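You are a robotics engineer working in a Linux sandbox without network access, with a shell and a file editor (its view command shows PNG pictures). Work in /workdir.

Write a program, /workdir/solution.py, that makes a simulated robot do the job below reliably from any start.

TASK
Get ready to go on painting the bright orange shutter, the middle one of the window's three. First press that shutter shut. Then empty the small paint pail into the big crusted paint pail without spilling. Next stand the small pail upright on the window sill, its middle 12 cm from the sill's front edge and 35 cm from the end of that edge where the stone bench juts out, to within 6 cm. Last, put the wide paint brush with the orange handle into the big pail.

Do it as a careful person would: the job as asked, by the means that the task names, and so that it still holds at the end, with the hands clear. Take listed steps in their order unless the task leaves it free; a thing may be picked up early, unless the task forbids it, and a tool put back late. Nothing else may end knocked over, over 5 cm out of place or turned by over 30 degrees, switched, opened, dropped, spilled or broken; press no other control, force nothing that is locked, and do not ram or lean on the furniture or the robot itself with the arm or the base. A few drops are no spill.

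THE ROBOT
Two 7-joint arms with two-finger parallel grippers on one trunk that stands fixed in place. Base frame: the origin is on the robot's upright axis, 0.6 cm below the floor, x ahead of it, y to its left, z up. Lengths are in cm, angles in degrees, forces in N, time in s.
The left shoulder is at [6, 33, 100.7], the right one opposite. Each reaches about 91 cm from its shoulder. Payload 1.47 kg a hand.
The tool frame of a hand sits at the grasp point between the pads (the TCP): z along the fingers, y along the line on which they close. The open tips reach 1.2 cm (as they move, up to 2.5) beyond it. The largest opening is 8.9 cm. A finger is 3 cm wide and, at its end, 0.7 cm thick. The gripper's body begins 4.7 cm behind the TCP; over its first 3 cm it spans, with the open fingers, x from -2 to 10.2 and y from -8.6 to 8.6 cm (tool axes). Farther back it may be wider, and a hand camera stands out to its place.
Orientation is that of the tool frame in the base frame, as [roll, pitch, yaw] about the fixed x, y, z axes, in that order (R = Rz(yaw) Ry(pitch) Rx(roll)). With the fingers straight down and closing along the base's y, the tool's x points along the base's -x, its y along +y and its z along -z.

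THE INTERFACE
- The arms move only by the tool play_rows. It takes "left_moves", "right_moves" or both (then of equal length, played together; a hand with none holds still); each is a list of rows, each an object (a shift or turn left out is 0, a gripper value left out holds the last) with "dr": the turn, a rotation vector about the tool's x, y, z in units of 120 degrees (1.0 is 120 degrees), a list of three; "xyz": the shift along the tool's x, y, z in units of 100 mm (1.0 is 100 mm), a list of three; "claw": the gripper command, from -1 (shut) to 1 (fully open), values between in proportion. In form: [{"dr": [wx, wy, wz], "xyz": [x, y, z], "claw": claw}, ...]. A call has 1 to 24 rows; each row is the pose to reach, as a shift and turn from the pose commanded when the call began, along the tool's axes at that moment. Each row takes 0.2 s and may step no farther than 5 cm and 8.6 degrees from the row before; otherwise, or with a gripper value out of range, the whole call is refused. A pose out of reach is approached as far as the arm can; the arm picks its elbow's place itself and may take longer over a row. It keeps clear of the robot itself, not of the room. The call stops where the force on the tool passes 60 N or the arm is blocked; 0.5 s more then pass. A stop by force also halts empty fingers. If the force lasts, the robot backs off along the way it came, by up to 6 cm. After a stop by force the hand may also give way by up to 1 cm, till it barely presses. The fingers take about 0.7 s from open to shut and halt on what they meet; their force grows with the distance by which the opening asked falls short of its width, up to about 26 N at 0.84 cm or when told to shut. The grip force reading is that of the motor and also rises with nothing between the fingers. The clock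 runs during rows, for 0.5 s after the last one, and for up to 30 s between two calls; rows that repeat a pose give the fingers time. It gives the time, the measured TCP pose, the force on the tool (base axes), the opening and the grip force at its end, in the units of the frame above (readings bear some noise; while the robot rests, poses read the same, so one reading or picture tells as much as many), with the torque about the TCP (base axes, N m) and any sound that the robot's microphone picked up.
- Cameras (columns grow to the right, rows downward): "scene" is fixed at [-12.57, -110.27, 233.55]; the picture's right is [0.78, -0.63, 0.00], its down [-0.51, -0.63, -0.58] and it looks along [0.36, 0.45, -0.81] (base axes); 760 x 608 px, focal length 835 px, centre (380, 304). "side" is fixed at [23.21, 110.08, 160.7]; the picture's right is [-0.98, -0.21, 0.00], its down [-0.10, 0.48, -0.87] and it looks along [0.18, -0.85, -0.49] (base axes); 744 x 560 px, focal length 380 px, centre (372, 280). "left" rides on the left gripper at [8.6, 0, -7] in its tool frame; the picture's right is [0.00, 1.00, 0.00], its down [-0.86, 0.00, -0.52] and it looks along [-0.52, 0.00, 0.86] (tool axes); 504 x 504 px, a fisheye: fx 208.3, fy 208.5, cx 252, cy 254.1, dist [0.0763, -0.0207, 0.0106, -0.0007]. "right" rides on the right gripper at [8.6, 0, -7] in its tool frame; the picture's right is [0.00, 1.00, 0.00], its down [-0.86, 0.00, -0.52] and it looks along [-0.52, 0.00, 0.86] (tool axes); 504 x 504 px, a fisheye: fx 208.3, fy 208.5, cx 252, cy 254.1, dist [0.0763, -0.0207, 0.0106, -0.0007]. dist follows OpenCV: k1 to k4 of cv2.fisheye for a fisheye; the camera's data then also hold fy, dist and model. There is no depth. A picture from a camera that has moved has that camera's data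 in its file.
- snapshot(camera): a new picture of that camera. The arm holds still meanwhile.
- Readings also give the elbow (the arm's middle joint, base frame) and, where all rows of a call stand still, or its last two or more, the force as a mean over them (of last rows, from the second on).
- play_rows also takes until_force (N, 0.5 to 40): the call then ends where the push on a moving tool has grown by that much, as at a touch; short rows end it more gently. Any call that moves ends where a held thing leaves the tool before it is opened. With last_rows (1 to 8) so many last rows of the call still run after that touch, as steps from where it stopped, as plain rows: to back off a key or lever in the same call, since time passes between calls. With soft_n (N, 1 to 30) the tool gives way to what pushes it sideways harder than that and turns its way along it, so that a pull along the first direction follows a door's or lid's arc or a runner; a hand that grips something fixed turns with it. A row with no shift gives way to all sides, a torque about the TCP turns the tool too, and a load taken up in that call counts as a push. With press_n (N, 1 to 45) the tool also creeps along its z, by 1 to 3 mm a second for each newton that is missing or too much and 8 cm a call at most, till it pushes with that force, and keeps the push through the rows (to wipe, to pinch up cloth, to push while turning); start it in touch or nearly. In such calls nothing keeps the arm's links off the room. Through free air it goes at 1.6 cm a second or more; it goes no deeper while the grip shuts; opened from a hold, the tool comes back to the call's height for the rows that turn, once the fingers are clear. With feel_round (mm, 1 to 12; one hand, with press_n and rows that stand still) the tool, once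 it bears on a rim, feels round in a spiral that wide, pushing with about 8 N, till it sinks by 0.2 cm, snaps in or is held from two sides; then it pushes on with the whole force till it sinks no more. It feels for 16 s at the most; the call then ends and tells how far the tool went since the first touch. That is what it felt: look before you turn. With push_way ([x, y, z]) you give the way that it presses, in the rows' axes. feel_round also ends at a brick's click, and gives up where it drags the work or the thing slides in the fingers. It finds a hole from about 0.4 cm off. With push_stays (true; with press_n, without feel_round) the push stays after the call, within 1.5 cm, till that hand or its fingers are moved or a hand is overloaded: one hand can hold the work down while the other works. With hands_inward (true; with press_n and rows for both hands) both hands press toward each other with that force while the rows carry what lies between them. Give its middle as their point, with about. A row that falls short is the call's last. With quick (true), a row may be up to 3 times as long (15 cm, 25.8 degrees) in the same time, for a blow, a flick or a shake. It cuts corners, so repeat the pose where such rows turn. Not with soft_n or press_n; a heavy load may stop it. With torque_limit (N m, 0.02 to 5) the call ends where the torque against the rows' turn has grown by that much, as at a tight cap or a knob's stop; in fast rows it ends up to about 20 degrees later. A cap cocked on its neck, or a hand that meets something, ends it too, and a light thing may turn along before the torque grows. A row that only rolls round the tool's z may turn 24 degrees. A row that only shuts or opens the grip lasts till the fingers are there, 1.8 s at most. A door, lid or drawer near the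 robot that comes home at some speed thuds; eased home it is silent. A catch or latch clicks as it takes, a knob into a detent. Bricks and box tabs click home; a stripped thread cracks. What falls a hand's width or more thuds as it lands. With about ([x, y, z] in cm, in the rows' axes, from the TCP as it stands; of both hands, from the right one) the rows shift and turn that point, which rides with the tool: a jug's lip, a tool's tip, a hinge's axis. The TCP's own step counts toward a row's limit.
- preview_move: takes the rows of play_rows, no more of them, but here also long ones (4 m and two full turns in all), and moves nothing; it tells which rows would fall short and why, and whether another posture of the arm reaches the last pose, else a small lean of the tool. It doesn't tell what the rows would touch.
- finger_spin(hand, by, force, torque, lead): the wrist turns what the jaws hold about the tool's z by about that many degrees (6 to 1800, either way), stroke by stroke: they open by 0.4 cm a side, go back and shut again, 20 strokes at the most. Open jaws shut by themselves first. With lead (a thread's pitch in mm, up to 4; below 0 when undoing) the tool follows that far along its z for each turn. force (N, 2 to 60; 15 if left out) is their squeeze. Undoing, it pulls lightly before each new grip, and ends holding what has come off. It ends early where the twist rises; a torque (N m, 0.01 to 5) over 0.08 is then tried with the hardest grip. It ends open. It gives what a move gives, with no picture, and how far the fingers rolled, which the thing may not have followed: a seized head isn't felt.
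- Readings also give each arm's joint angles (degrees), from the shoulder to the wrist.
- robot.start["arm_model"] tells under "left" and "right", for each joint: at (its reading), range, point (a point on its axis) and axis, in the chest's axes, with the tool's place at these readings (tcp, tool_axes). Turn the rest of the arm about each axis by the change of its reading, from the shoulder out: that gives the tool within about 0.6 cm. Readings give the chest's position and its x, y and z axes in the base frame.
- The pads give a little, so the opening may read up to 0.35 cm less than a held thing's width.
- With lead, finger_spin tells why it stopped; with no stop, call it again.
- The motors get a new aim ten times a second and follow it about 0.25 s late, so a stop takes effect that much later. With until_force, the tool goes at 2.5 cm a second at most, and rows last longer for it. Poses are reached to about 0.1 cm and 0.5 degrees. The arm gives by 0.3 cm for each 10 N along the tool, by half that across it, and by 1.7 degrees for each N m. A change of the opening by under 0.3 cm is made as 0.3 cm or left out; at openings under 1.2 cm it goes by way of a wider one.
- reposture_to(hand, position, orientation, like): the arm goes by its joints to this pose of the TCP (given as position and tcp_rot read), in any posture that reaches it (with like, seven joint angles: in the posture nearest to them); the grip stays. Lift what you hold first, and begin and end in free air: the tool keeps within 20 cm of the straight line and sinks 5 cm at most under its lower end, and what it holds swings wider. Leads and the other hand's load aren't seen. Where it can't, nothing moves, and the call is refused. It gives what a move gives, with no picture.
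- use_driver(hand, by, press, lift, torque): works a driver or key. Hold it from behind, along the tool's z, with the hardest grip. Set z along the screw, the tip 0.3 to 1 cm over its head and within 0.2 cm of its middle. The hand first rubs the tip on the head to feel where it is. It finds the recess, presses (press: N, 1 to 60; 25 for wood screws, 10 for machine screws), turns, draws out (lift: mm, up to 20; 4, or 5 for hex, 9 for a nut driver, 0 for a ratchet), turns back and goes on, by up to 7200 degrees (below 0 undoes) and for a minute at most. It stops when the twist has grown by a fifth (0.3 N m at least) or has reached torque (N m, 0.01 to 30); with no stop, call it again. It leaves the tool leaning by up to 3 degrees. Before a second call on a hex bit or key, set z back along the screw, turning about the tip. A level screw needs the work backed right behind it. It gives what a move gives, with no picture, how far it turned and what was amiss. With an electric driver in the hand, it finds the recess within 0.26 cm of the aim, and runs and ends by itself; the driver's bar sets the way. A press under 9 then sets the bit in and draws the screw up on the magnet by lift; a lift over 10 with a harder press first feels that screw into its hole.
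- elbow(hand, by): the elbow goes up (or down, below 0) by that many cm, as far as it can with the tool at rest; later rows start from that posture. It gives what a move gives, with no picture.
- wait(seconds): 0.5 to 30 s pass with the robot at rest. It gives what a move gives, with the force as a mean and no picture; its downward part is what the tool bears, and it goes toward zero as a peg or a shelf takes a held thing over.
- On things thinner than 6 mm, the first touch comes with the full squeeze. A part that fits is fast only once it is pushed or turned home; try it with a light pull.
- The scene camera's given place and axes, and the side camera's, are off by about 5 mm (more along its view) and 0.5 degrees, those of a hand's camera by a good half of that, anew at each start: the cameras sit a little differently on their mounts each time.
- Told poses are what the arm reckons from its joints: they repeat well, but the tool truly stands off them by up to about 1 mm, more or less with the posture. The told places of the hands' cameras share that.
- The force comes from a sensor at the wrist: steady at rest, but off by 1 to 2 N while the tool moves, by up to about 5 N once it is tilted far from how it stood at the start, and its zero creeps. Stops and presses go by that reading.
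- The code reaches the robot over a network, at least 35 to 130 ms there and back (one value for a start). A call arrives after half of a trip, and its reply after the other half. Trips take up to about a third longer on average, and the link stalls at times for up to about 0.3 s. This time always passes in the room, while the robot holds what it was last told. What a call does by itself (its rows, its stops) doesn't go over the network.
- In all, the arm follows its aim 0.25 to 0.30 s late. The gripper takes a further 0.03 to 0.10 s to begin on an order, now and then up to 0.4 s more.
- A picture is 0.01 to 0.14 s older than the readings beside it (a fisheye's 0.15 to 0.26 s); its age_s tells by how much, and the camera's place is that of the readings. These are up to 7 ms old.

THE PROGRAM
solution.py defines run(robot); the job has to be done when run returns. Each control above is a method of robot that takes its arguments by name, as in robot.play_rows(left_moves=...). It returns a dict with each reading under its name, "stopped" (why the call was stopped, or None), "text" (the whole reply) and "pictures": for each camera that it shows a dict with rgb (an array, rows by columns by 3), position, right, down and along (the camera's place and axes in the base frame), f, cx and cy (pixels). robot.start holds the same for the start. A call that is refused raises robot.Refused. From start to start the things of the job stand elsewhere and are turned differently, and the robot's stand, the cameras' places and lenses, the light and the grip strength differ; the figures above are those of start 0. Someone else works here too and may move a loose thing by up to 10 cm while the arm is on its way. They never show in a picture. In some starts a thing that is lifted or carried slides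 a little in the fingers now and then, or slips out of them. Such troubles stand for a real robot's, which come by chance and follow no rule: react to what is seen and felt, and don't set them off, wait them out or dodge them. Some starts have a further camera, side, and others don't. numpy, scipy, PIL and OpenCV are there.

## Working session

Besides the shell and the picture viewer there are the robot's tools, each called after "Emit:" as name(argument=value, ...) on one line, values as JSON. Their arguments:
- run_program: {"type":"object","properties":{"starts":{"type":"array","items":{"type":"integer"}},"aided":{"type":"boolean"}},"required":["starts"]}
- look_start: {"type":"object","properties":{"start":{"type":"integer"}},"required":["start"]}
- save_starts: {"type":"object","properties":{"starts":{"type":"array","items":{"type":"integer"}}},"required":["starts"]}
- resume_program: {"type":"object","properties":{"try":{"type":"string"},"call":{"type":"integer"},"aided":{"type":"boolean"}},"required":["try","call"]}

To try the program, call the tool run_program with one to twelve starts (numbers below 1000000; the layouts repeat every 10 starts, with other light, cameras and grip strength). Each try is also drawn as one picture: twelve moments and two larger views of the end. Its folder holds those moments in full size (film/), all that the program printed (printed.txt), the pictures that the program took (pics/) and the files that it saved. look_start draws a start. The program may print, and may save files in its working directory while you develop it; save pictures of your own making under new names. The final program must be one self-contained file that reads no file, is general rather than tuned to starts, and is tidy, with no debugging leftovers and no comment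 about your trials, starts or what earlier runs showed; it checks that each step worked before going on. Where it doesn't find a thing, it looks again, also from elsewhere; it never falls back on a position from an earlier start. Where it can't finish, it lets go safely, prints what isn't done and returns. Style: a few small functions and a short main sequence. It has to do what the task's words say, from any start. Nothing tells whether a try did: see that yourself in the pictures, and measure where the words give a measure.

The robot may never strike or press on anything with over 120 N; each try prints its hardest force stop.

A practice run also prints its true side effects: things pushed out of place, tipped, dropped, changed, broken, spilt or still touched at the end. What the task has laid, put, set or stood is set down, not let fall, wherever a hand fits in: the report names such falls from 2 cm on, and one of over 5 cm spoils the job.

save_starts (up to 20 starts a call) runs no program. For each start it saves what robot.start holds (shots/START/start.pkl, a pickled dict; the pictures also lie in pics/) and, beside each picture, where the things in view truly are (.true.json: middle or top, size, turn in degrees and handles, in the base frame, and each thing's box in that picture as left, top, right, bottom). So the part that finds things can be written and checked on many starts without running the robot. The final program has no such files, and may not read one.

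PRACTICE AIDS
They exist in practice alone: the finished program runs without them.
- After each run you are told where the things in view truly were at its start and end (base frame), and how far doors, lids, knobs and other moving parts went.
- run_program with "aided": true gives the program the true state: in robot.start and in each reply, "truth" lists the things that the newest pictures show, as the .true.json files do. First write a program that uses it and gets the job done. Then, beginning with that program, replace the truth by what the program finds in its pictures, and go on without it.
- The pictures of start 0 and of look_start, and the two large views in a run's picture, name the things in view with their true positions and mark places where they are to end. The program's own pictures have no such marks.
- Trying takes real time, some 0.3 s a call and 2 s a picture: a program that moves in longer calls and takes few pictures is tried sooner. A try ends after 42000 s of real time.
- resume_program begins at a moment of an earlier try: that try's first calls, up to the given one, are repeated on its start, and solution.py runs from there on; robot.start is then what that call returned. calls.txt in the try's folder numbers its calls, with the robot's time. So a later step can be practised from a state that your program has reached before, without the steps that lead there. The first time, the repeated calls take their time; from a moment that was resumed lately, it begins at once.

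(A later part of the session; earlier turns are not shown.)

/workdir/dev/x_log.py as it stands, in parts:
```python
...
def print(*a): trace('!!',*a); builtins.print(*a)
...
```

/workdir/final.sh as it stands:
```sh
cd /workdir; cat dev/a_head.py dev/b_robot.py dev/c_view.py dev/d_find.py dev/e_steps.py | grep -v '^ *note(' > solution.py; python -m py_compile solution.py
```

View /workdir/v/a.png

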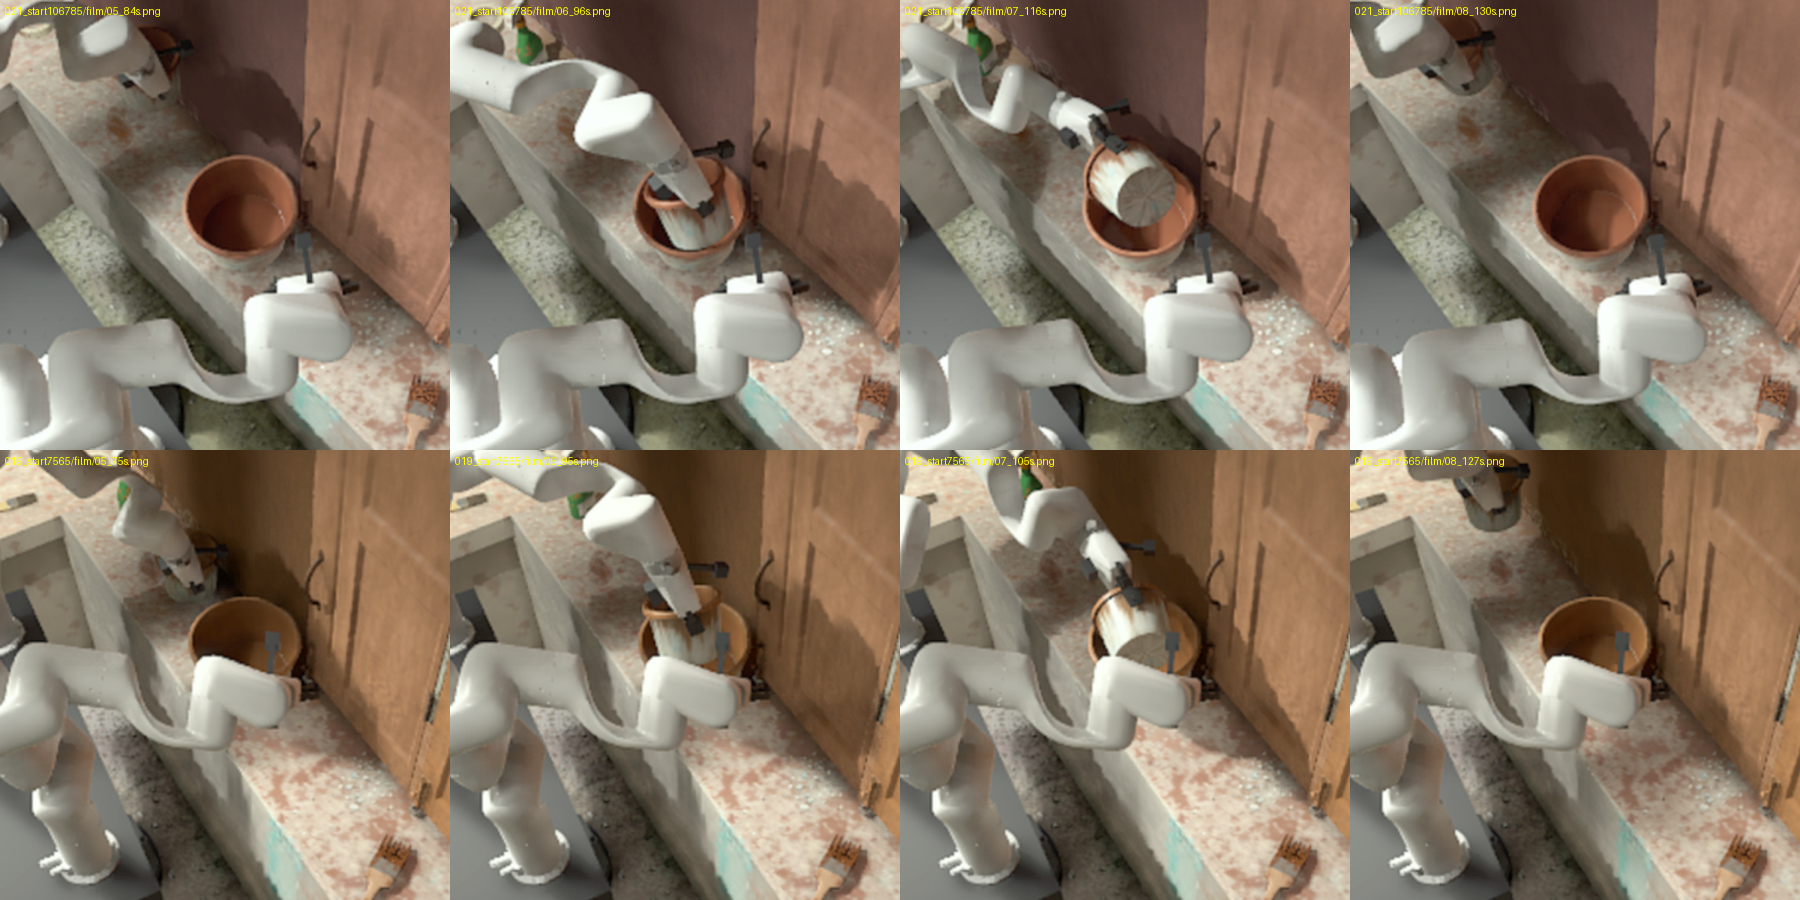

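```bash
cd /workdir && cp solution.py old/solution_12of12.py && cat > solution.py <<'E'
def run(robot):
    for cam in ('left', 'scene', 'side', 'right'):
        try:
            r = robot.snapshot(camera=cam)
        except robot.Refused:
            continue
        t = r.get('truth')
        if cam == 'scene':
            for k in t:
                if 'small' in str(k): print(k, t[k] if isinstance(t, dict) else '')
    print(r['left_position'], r['left_tcp_rot'], r['left_grip_width'], r['left_ft_force'], r['left_torque'])
E
cat dev/c_view.py dev/d_find.py
```

```text
# ---------------------------------------------------------------- pictures

class View:
    """A picture with its camera, placed in the working frame. Colours are logarithms, so shade drops out."""

    def __init__(self, picture, frame):
        self.picture = picture
        camera = np.eye(4)
        camera[:3] = np.column_stack([picture[key] for key in ('right', 'down', 'along', 'position')])
        self.to_camera = np.linalg.inv(camera) @ frame
        self.colour = np.log(cv2.GaussianBlur(np.float32(picture['rgb']), (0, 0), 0.7) + 12)
        self.clear = np.ones(self.colour.shape[:2], np.uint8)

    @property
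    def position(self):
        return np.linalg.inv(self.to_camera)[:3, 3]

    def within(self, pose):
        """The same view, with places given in the frame of a pose."""
        view = copy.copy(self)
        view.to_camera = self.to_camera @ pose
        return view

    def without(self, *bodies):
        """The same view, blind where these bodies are. Each is given by its corners."""
        view = copy.copy(self)
        view.clear = self.clear.copy()
        for corners in bodies:
            outline = np.int32(np.column_stack(self.project(corners)[:2]))
            cv2.fillConvexPoly(view.clear, cv2.convexHull(outline), 0)
        return view

    def project(self, points):
        """Column and row of each point, and whether it lies in the lens's free field."""
        lens = self.picture
        x, y, z = np.moveaxis(apply(self.to_camera, points), -1, 0)
        if lens.get('model') == 'fisheye':
            off_axis = np.hypot(x, y) + 1e-9
            angle = np.arctan2(off_axis, z)
            scale = angle * np.polyval([*lens['dist'][::-1], 1], angle ** 2) / off_axis
            in_field = (angle < 1.08) & (y * scale < 0.62)
        else:
            scale, in_field = 1 / np.maximum(z, 1), z > 1
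        return lens['cx'] + lens['f'] * x * scale, lens['cy'] + lens.get('fy', lens['f']) * y * scale, in_field

    def sample(self, points):
        """The colour at each point, and whether it is seen."""
        *where, in_field = self.project(points)
        where = [np.float32(along).reshape(len(along), -1) for along in where]
        colour = cv2.remap(self.colour, *where, cv2.INTER_LINEAR, borderMode=cv2.BORDER_REPLICATE)
        clear = cv2.remap(self.clear, *where, cv2.INTER_NEAREST)
        return colour.reshape(points.shape), in_field & (clear.reshape(in_field.shape) > 0)


def grid(xs, ys, z=0.0):
    x, y = np.meshgrid(xs, ys, indexing='ij')
    return np.stack([x, y, np.full(x.shape, z)], -1)


def warmth(colour):
    return colour[..., 0] - colour[..., 2]


def edges(warm, light, cm):
    """Edge directions with strengths up to 1: signed for warmth, and at twice the angle, unsigned, for light."""
    def slope(image):
        slopes = [ndimage.gaussian_filter(image, max(0.2 / cm, 1), order=order) / cm for order in ((1, 0), (0, 1))]
        return np.array(slopes) / np.sqrt(slopes[0] ** 2 + slopes[1] ** 2 + 0.1 ** 2)

    x, y = slope(light)
    return np.dstack([*slope(warm), 0.7 * (x * x - y * y), 1.4 * x * y]).astype(np.float32)


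def match(view, shape, size, height, xs, ys, headings=(0,)):
    """The place and heading on a level grid where an orange shape's outline fits best, and how well."""
    cm = xs[1] - xs[0]
    margin = int(size / cm) + 3
    padded = [along[0] + cm * np.arange(-margin, len(along) + margin) for along in (xs, ys)]
    colour, seen = view.sample(grid(*padded, height))
    found = edges(warmth(colour), colour[..., 1], cm) * ndimage.binary_erosion(seen, iterations=2)[..., None]
    patch, fits = grid(*[cm * np.arange(-margin, margin + 1)] * 2), []
    for heading in headings:
        inside = np.clip(shape(*np.moveaxis(apply(turn('z', -heading), patch), -1, 0)[:2]) / cm + 0.5, 0, 1)
        wanted = edges(0.2 * inside, 0.2 * inside, cm)
        fits.append(cv2.matchTemplate(found, wanted, cv2.TM_CCORR) / (wanted ** 2).sum())
    k, i, j = np.unravel_index(np.argmax(fits), np.shape(fits))
    return xs[i], ys[j], headings[k], fits[k][i, j]


def around(middle, reach, step):
    return middle + np.arange(-reach, reach + step / 2, step)


# ---------------------------------------------------------------- finding things in pictures

def agreement(views, points):
    """How well the specks of two views fall on each other at a grid of points."""
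    (a, seen_a), (b, seen_b) = (view.sample(points) for view in views)
    both = ndimage.binary_erosion(seen_a & seen_b, iterations=4)
    a, b = (ndimage.gaussian_filter(colour[..., 1], 1.3, order=(0, 2)) * both for colour in (a, b))
    alike = 2 * ndimage.gaussian_filter(a * b, 3) / (ndimage.gaussian_filter(a * a + b * b, 3) + 2e-5)
    return (np.maximum(alike, 0) ** 4).sum()


def find_level(views):
    """The height of the top that lies under views taken side by side."""
    x, y, z = np.mean([view.position for view in views], axis=0)

    def fit(height):
        points = grid(around(x + 10, 32, 0.5), around(y, 45, 0.5), height)
        return sum(agreement(pair, points) for pair in zip(views, views[1:]))

    rough = max(np.arange(z - 70, z - 30, 0.5), key=fit)
    return max(around(rough, 0.5, 0.1), key=fit)


def find_pail(views, pail, last=None):
    """The middle of the pail's rim in the view that shows it best, or None. Where it last was, a part will do."""
    def rim(view, xs, ys):
        return match(view, lambda x, y: pail.radius - np.hypot(x, y), pail.radius, pail.height - 0.4, xs, ys)

    rough = [(*rim(view, around(view.position[0] + 15, 40, 0.4), around(view.position[1], 70, 0.4)), view)
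             for view in views]
    x, y, _, fit, view = max(rough, key=lambda found: found[3])
    place = np.array(rim(view, around(x, 0.6, 0.15), around(y, 0.6, 0.15))[:2])
    stayed = last is not None and np.linalg.norm(place - last) < 2
    note(pail.name, fit)
    return place if fit > (0.35 if stayed else 0.58) else None


def big_pail_outline(place):
    return [apply(shift(*place, z) @ turn('z', angle), [radius, 0, 0]) for angle in range(0, 360, 20)
            for radius, z in ((0.8 * BIG.radius, 0), (BIG.radius + 0.5, BIG.height))]


def find_small_pail(view):
    """The big pail's bottom is as wide as the small one's rim, so that pail is left out."""
    big = find_pail([view], BIG)
    return find_pail([view if big is None else view.without(big_pail_outline(big))], SMALL)


def find_pail_foot(views):
    """The spot on the sill where the big pail stands, or None."""
    level = shift(z=find_level(views))
    big = find_pail([view.within(level) for view in views], BIG)
    return None if big is None else level @ shift(*big)


def rise(view, points, tint):
    """For each row of points, how much of it steps up in a tint from the rows before to the rows after."""
    colour, seen = view.sample(points)
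    step = 5 * ndimage.gaussian_filter(colour @ tint, (2, 1), order=(1, 0), mode='nearest')
    step /= np.hypot(1, ndimage.maximum_filter1d(abs(step), 9, axis=0))
    return np.maximum((step * ndimage.minimum_filter1d(seen, 5, axis=0)).mean(axis=1), 0)


def best_edge(views, poses, points, tint):
    """Of the rows of points, laid out from each pose, the clearest edge: how clear, and the pose at its start."""
    fits = np.mean([[rise(view, apply(pose, points), tint) ** 0.5 for pose in poses] for view in views], axis=0) ** 2
    k, row = np.unravel_index(fits.argmax(), fits.shape)
    return fits.max(), poses[k] @ shift(*points[row, 0])


def find_sill(views):
    """The sill's frame, or None. Its top is redder than what lies beyond its front edge and the bench's edge."""
    foot = find_pail_foot(views)
    if foot is None:
        return None
    views = [view.within(foot).without(big_pail_outline((0, 0))) for view in views]
    before_pail = grid(np.arange(BIG.radius - SILL_DEPTH - 3, -1, 0.25), np.arange(-45, 75))
    front, edge = best_edge(views, [turn('z', yaw) for yaw in around(0, 14, 0.25)], before_pail, [12, -10, 0])
    beyond_pail = grid(np.arange(0, -22, -0.5), np.arange(65, 165, 0.25)).swapaxes(0, 1)
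    bench, corner = best_edge(views, [edge], beyond_pail, [8, -5, 0])
    note('sill', front, bench)
    return foot @ corner if front > 0.22 and bench > 0.35 else None


def brush_shape(x, y):
    """How deep a point lies in the brush's handle or in its bristles, which point along x."""
    half_width = np.interp(x, [-10.1, -9.3, -6.3, -0.3, 2.5, 3.5], [0.3, 1.0, 1.27, 1.0, 1.15, 2.8])
    return np.minimum(half_width - abs(y), np.maximum(7.8 - abs(x + 2.3), 2.7 - abs(x - 11.3)))


def brush_patch(view, brush, middle, half_length, half_width):
    """The colours of a patch on the brush, along it by across it."""
    return view.sample(apply(brush, grid(around(middle, half_length, 0.3), around(0, half_width, 0.3), 1.3)))[0]


def find_brush(view):
    """The pose of the brush wherever it lies on the sill, or None. Its bristles are warmer than its ferrule."""
    outline = view, brush_shape, 15, 1.3
    x, y, heading, fit = match(*outline, np.arange(-3, SILL_DEPTH - 5, 0.3), around(view.position[1], 30, 0.3),
                               range(-180, 180, 4))
    x, y, heading, _ = match(*outline, around(x, 0.6, 0.15), around(y, 0.6, 0.15), around(heading, 3, 1))
    brush = shift(x, y) @ turn('z', heading)
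    bristles, ferrule = (warmth(brush_patch(view, brush, middle, 1.2, 2.4)).mean() for middle in (10.5, 7))
    note('brush', fit, bristles - ferrule)
    return brush if fit > 0.52 and bristles - ferrule > 0.25 else None


def brush_drift(brush, before, after):
    """How far from its place in an earlier view the brush's head is found in a later one."""
    head, wider = warmth(brush_patch(before, brush, 9, 6, 3.6)), warmth(brush_patch(after, brush, 9, 12, 9.6))
    likeness = cv2.matchTemplate(wider, head, cv2.TM_CCOEFF_NORMED)
    best = np.unravel_index(likeness.argmax(), likeness.shape)
    return 0.3 * np.linalg.norm(np.subtract(best, np.array(likeness.shape) // 2))


def shows_handle(view, brush):
    """Whether a light bar is seen about where a brush in this pose has its handle."""
    light = brush_patch(view, brush, -2.5, 4.5, 7)[..., 1]
    note('handle', np.median(light[:, 6:-6] - np.maximum(light[:, :-12], light[:, 12:]), axis=0).max())
    return np.median(light[:, 6:-6] - np.maximum(light[:, :-12], light[:, 12:]), axis=0).max() > 0.25


def find_shutter(view, end):
    """Where the most orange shutter short of y = end is hinged and how far it stands open, or None."""
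    hinges, angles = np.arange(end - 120, end - SHUTTER_WIDTH), np.arange(-2, 40.0)
    hinge, angle, face, out = np.meshgrid(hinges, angles, around(SILL_DEPTH + 0.5, 3, 0.6),
                                          np.linspace(0.5, SHUTTER_WIDTH - 0.5, 18), indexing='ij')

    def strip(before, height):
        colour, seen = view.sample(np.stack([face - out * sin(angle) - before, hinge + out * cos(angle),
                                             np.full(out.shape, height)], -1))
        return np.where(seen, warmth(colour), np.nan).mean(-1)

    foot = strip(0, 0.9) - strip(0.5, 0)
    best = np.unravel_index(np.argmax(np.nan_to_num(foot + strip(0, 4), nan=-9)), foot.shape)
    note('shutter', foot[best], hinges[best[0]], angles[best[1]], face[best][0])
    return (hinges[best[0]], angles[best[1]]) if foot[best] > 0.1 else None
```

Emit:
resume_program(try="021_start106785", call=82, aided=true)

```text
start 106785: the program crashed; ended at 132 s after 4 calls; force stops 0; side effects: pail is still touched; picture: runs/022_start106785/film.png
truly, at the start (base frame, cm): orange shutter middle [71.9, -69.6, 128.2], turned to 13.0 degrees (shut 0.0, open 100.0); small paint pail middle [56.0, 30.2, 77.3], turned 142.0 degrees; crusted paint pail middle [55.3, -5.0, 79.0], turned -175.0 degrees; wide window sill top [50.3, 42.0, 71.0], turned -85.0 degrees; wide paint brush middle [53.2, -66.0, 71.8], turned 33.0 degrees
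truly, at the end (base frame, cm): orange shutter middle [76.1, -69.1, 128.2], turned to -0.0 degrees (shut 0.0, open 100.0); small paint pail middle [51.3, 38.6, 98.6], turned 140.0 degrees; crusted paint pail middle [55.3, -5.0, 79.0], turned -175.0 degrees; wide window sill top [50.3, 42.0, 71.0], turned -85.0 degrees; wide paint brush middle [53.2, -66.0, 71.8], turned 33.0 degrees; dull red shutter middle [72.3, -27.1, 128.1], turned to 0.0 degrees (shut 0.0, open 100.0); water spray bottle trigger middle [56.6, 65.7, 89.0], turned to -0.0 degrees (shut 0.0, open 20.0); water spray bottle middle [53.8, 64.4, 82.2], turned -155.0 degrees; plaster chip middle [60.9, -46.8, 71.5], turned 15.0 degrees; orange shutter foot bolt middle [71.9, -53.6, 79.3], slid to 0.0 (shut 2.5, open 0.0); dull red shutter foot bolt middle [68.2, -11.9, 76.8], slid to 2.5 (shut 2.5, open 0.0)
truly, parts that move: orange shutter turns from 0 (shut) to 100 (open) degrees: 13 at the start, -0 to 13 on the way, -0 at the end; water spray bottle trigger turns from 0 (shut) to 20 (open) degrees: -0 at the start, -0 to -0 on the way, -0 at the end; dull red shutter foot bolt slides from 25 (shut) to 0 (open) mm: 25 at the start, 25 to 25 on the way, 25 at the end; orange shutter foot bolt slides from 25 (shut) to 0 (open) mm: 0 at the start, 0 to 0 on the way, 0 at the end; bristles turns from 0 (shut) to 28 (open) degrees: 0.2 at the start, 0.2 to 0.2 on the way, 0.2 at the end; brown shutter foot bolt slides from 25 (shut) to 0 (open) mm: 0 at the start, 0 to 0 on the way, 0 at the end; dull red shutter turns from 0 (shut) to 100 (open) degrees: 0 at the start, 0 to 0 on the way, 0 at the end
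{'name': 'small paint pail', 'centre': [51.3, 38.6, 98.6], 'size': [16.7, 16.7, 12.5], 'yaw': 140.0, 'tilt': 14, 'foot_top_z': [89.7, 107.5]} 
Traceback (most recent call last):
  File "solution.py", line 11, in run
    print(r['left_position'], r['left_tcp_rot'], r['left_grip_width'], r['left_ft_force'], r['left_torque'])
          ~^^^^^^^^^^^^^^^^^
KeyError: 'left_position'
```

```bash
cd /workdir && sh final.sh; md5sum solution.py; ls runs/022_start106785/pics | tail -12; python - <<'E'
from PIL import Image, ImageDraw
import glob
fs=sorted(glob.glob('runs/022_start106785/pics/*.png'))[-4:]
W=Image.new('RGB',(760*2,608*2))
for i,f in enumerate(fs):
    im=Image.open(f).convert('RGB').point(lambda v:min(255,int(255*(v/255)**0.7))); ImageDraw.Draw(im).text((5,5),f[5:],fill='yellow')
    W.paste(im,(760*(i%2),608*(i//2)))
W.save('v/a.png')
E
```

```text
ebd29ae02f4365dffe6c4631ab05f232  solution.py
104_left.json
104_left.png
105_scene.json
105_scene.png
106_side.json
106_side.png
107_right.json
107_right.png
```

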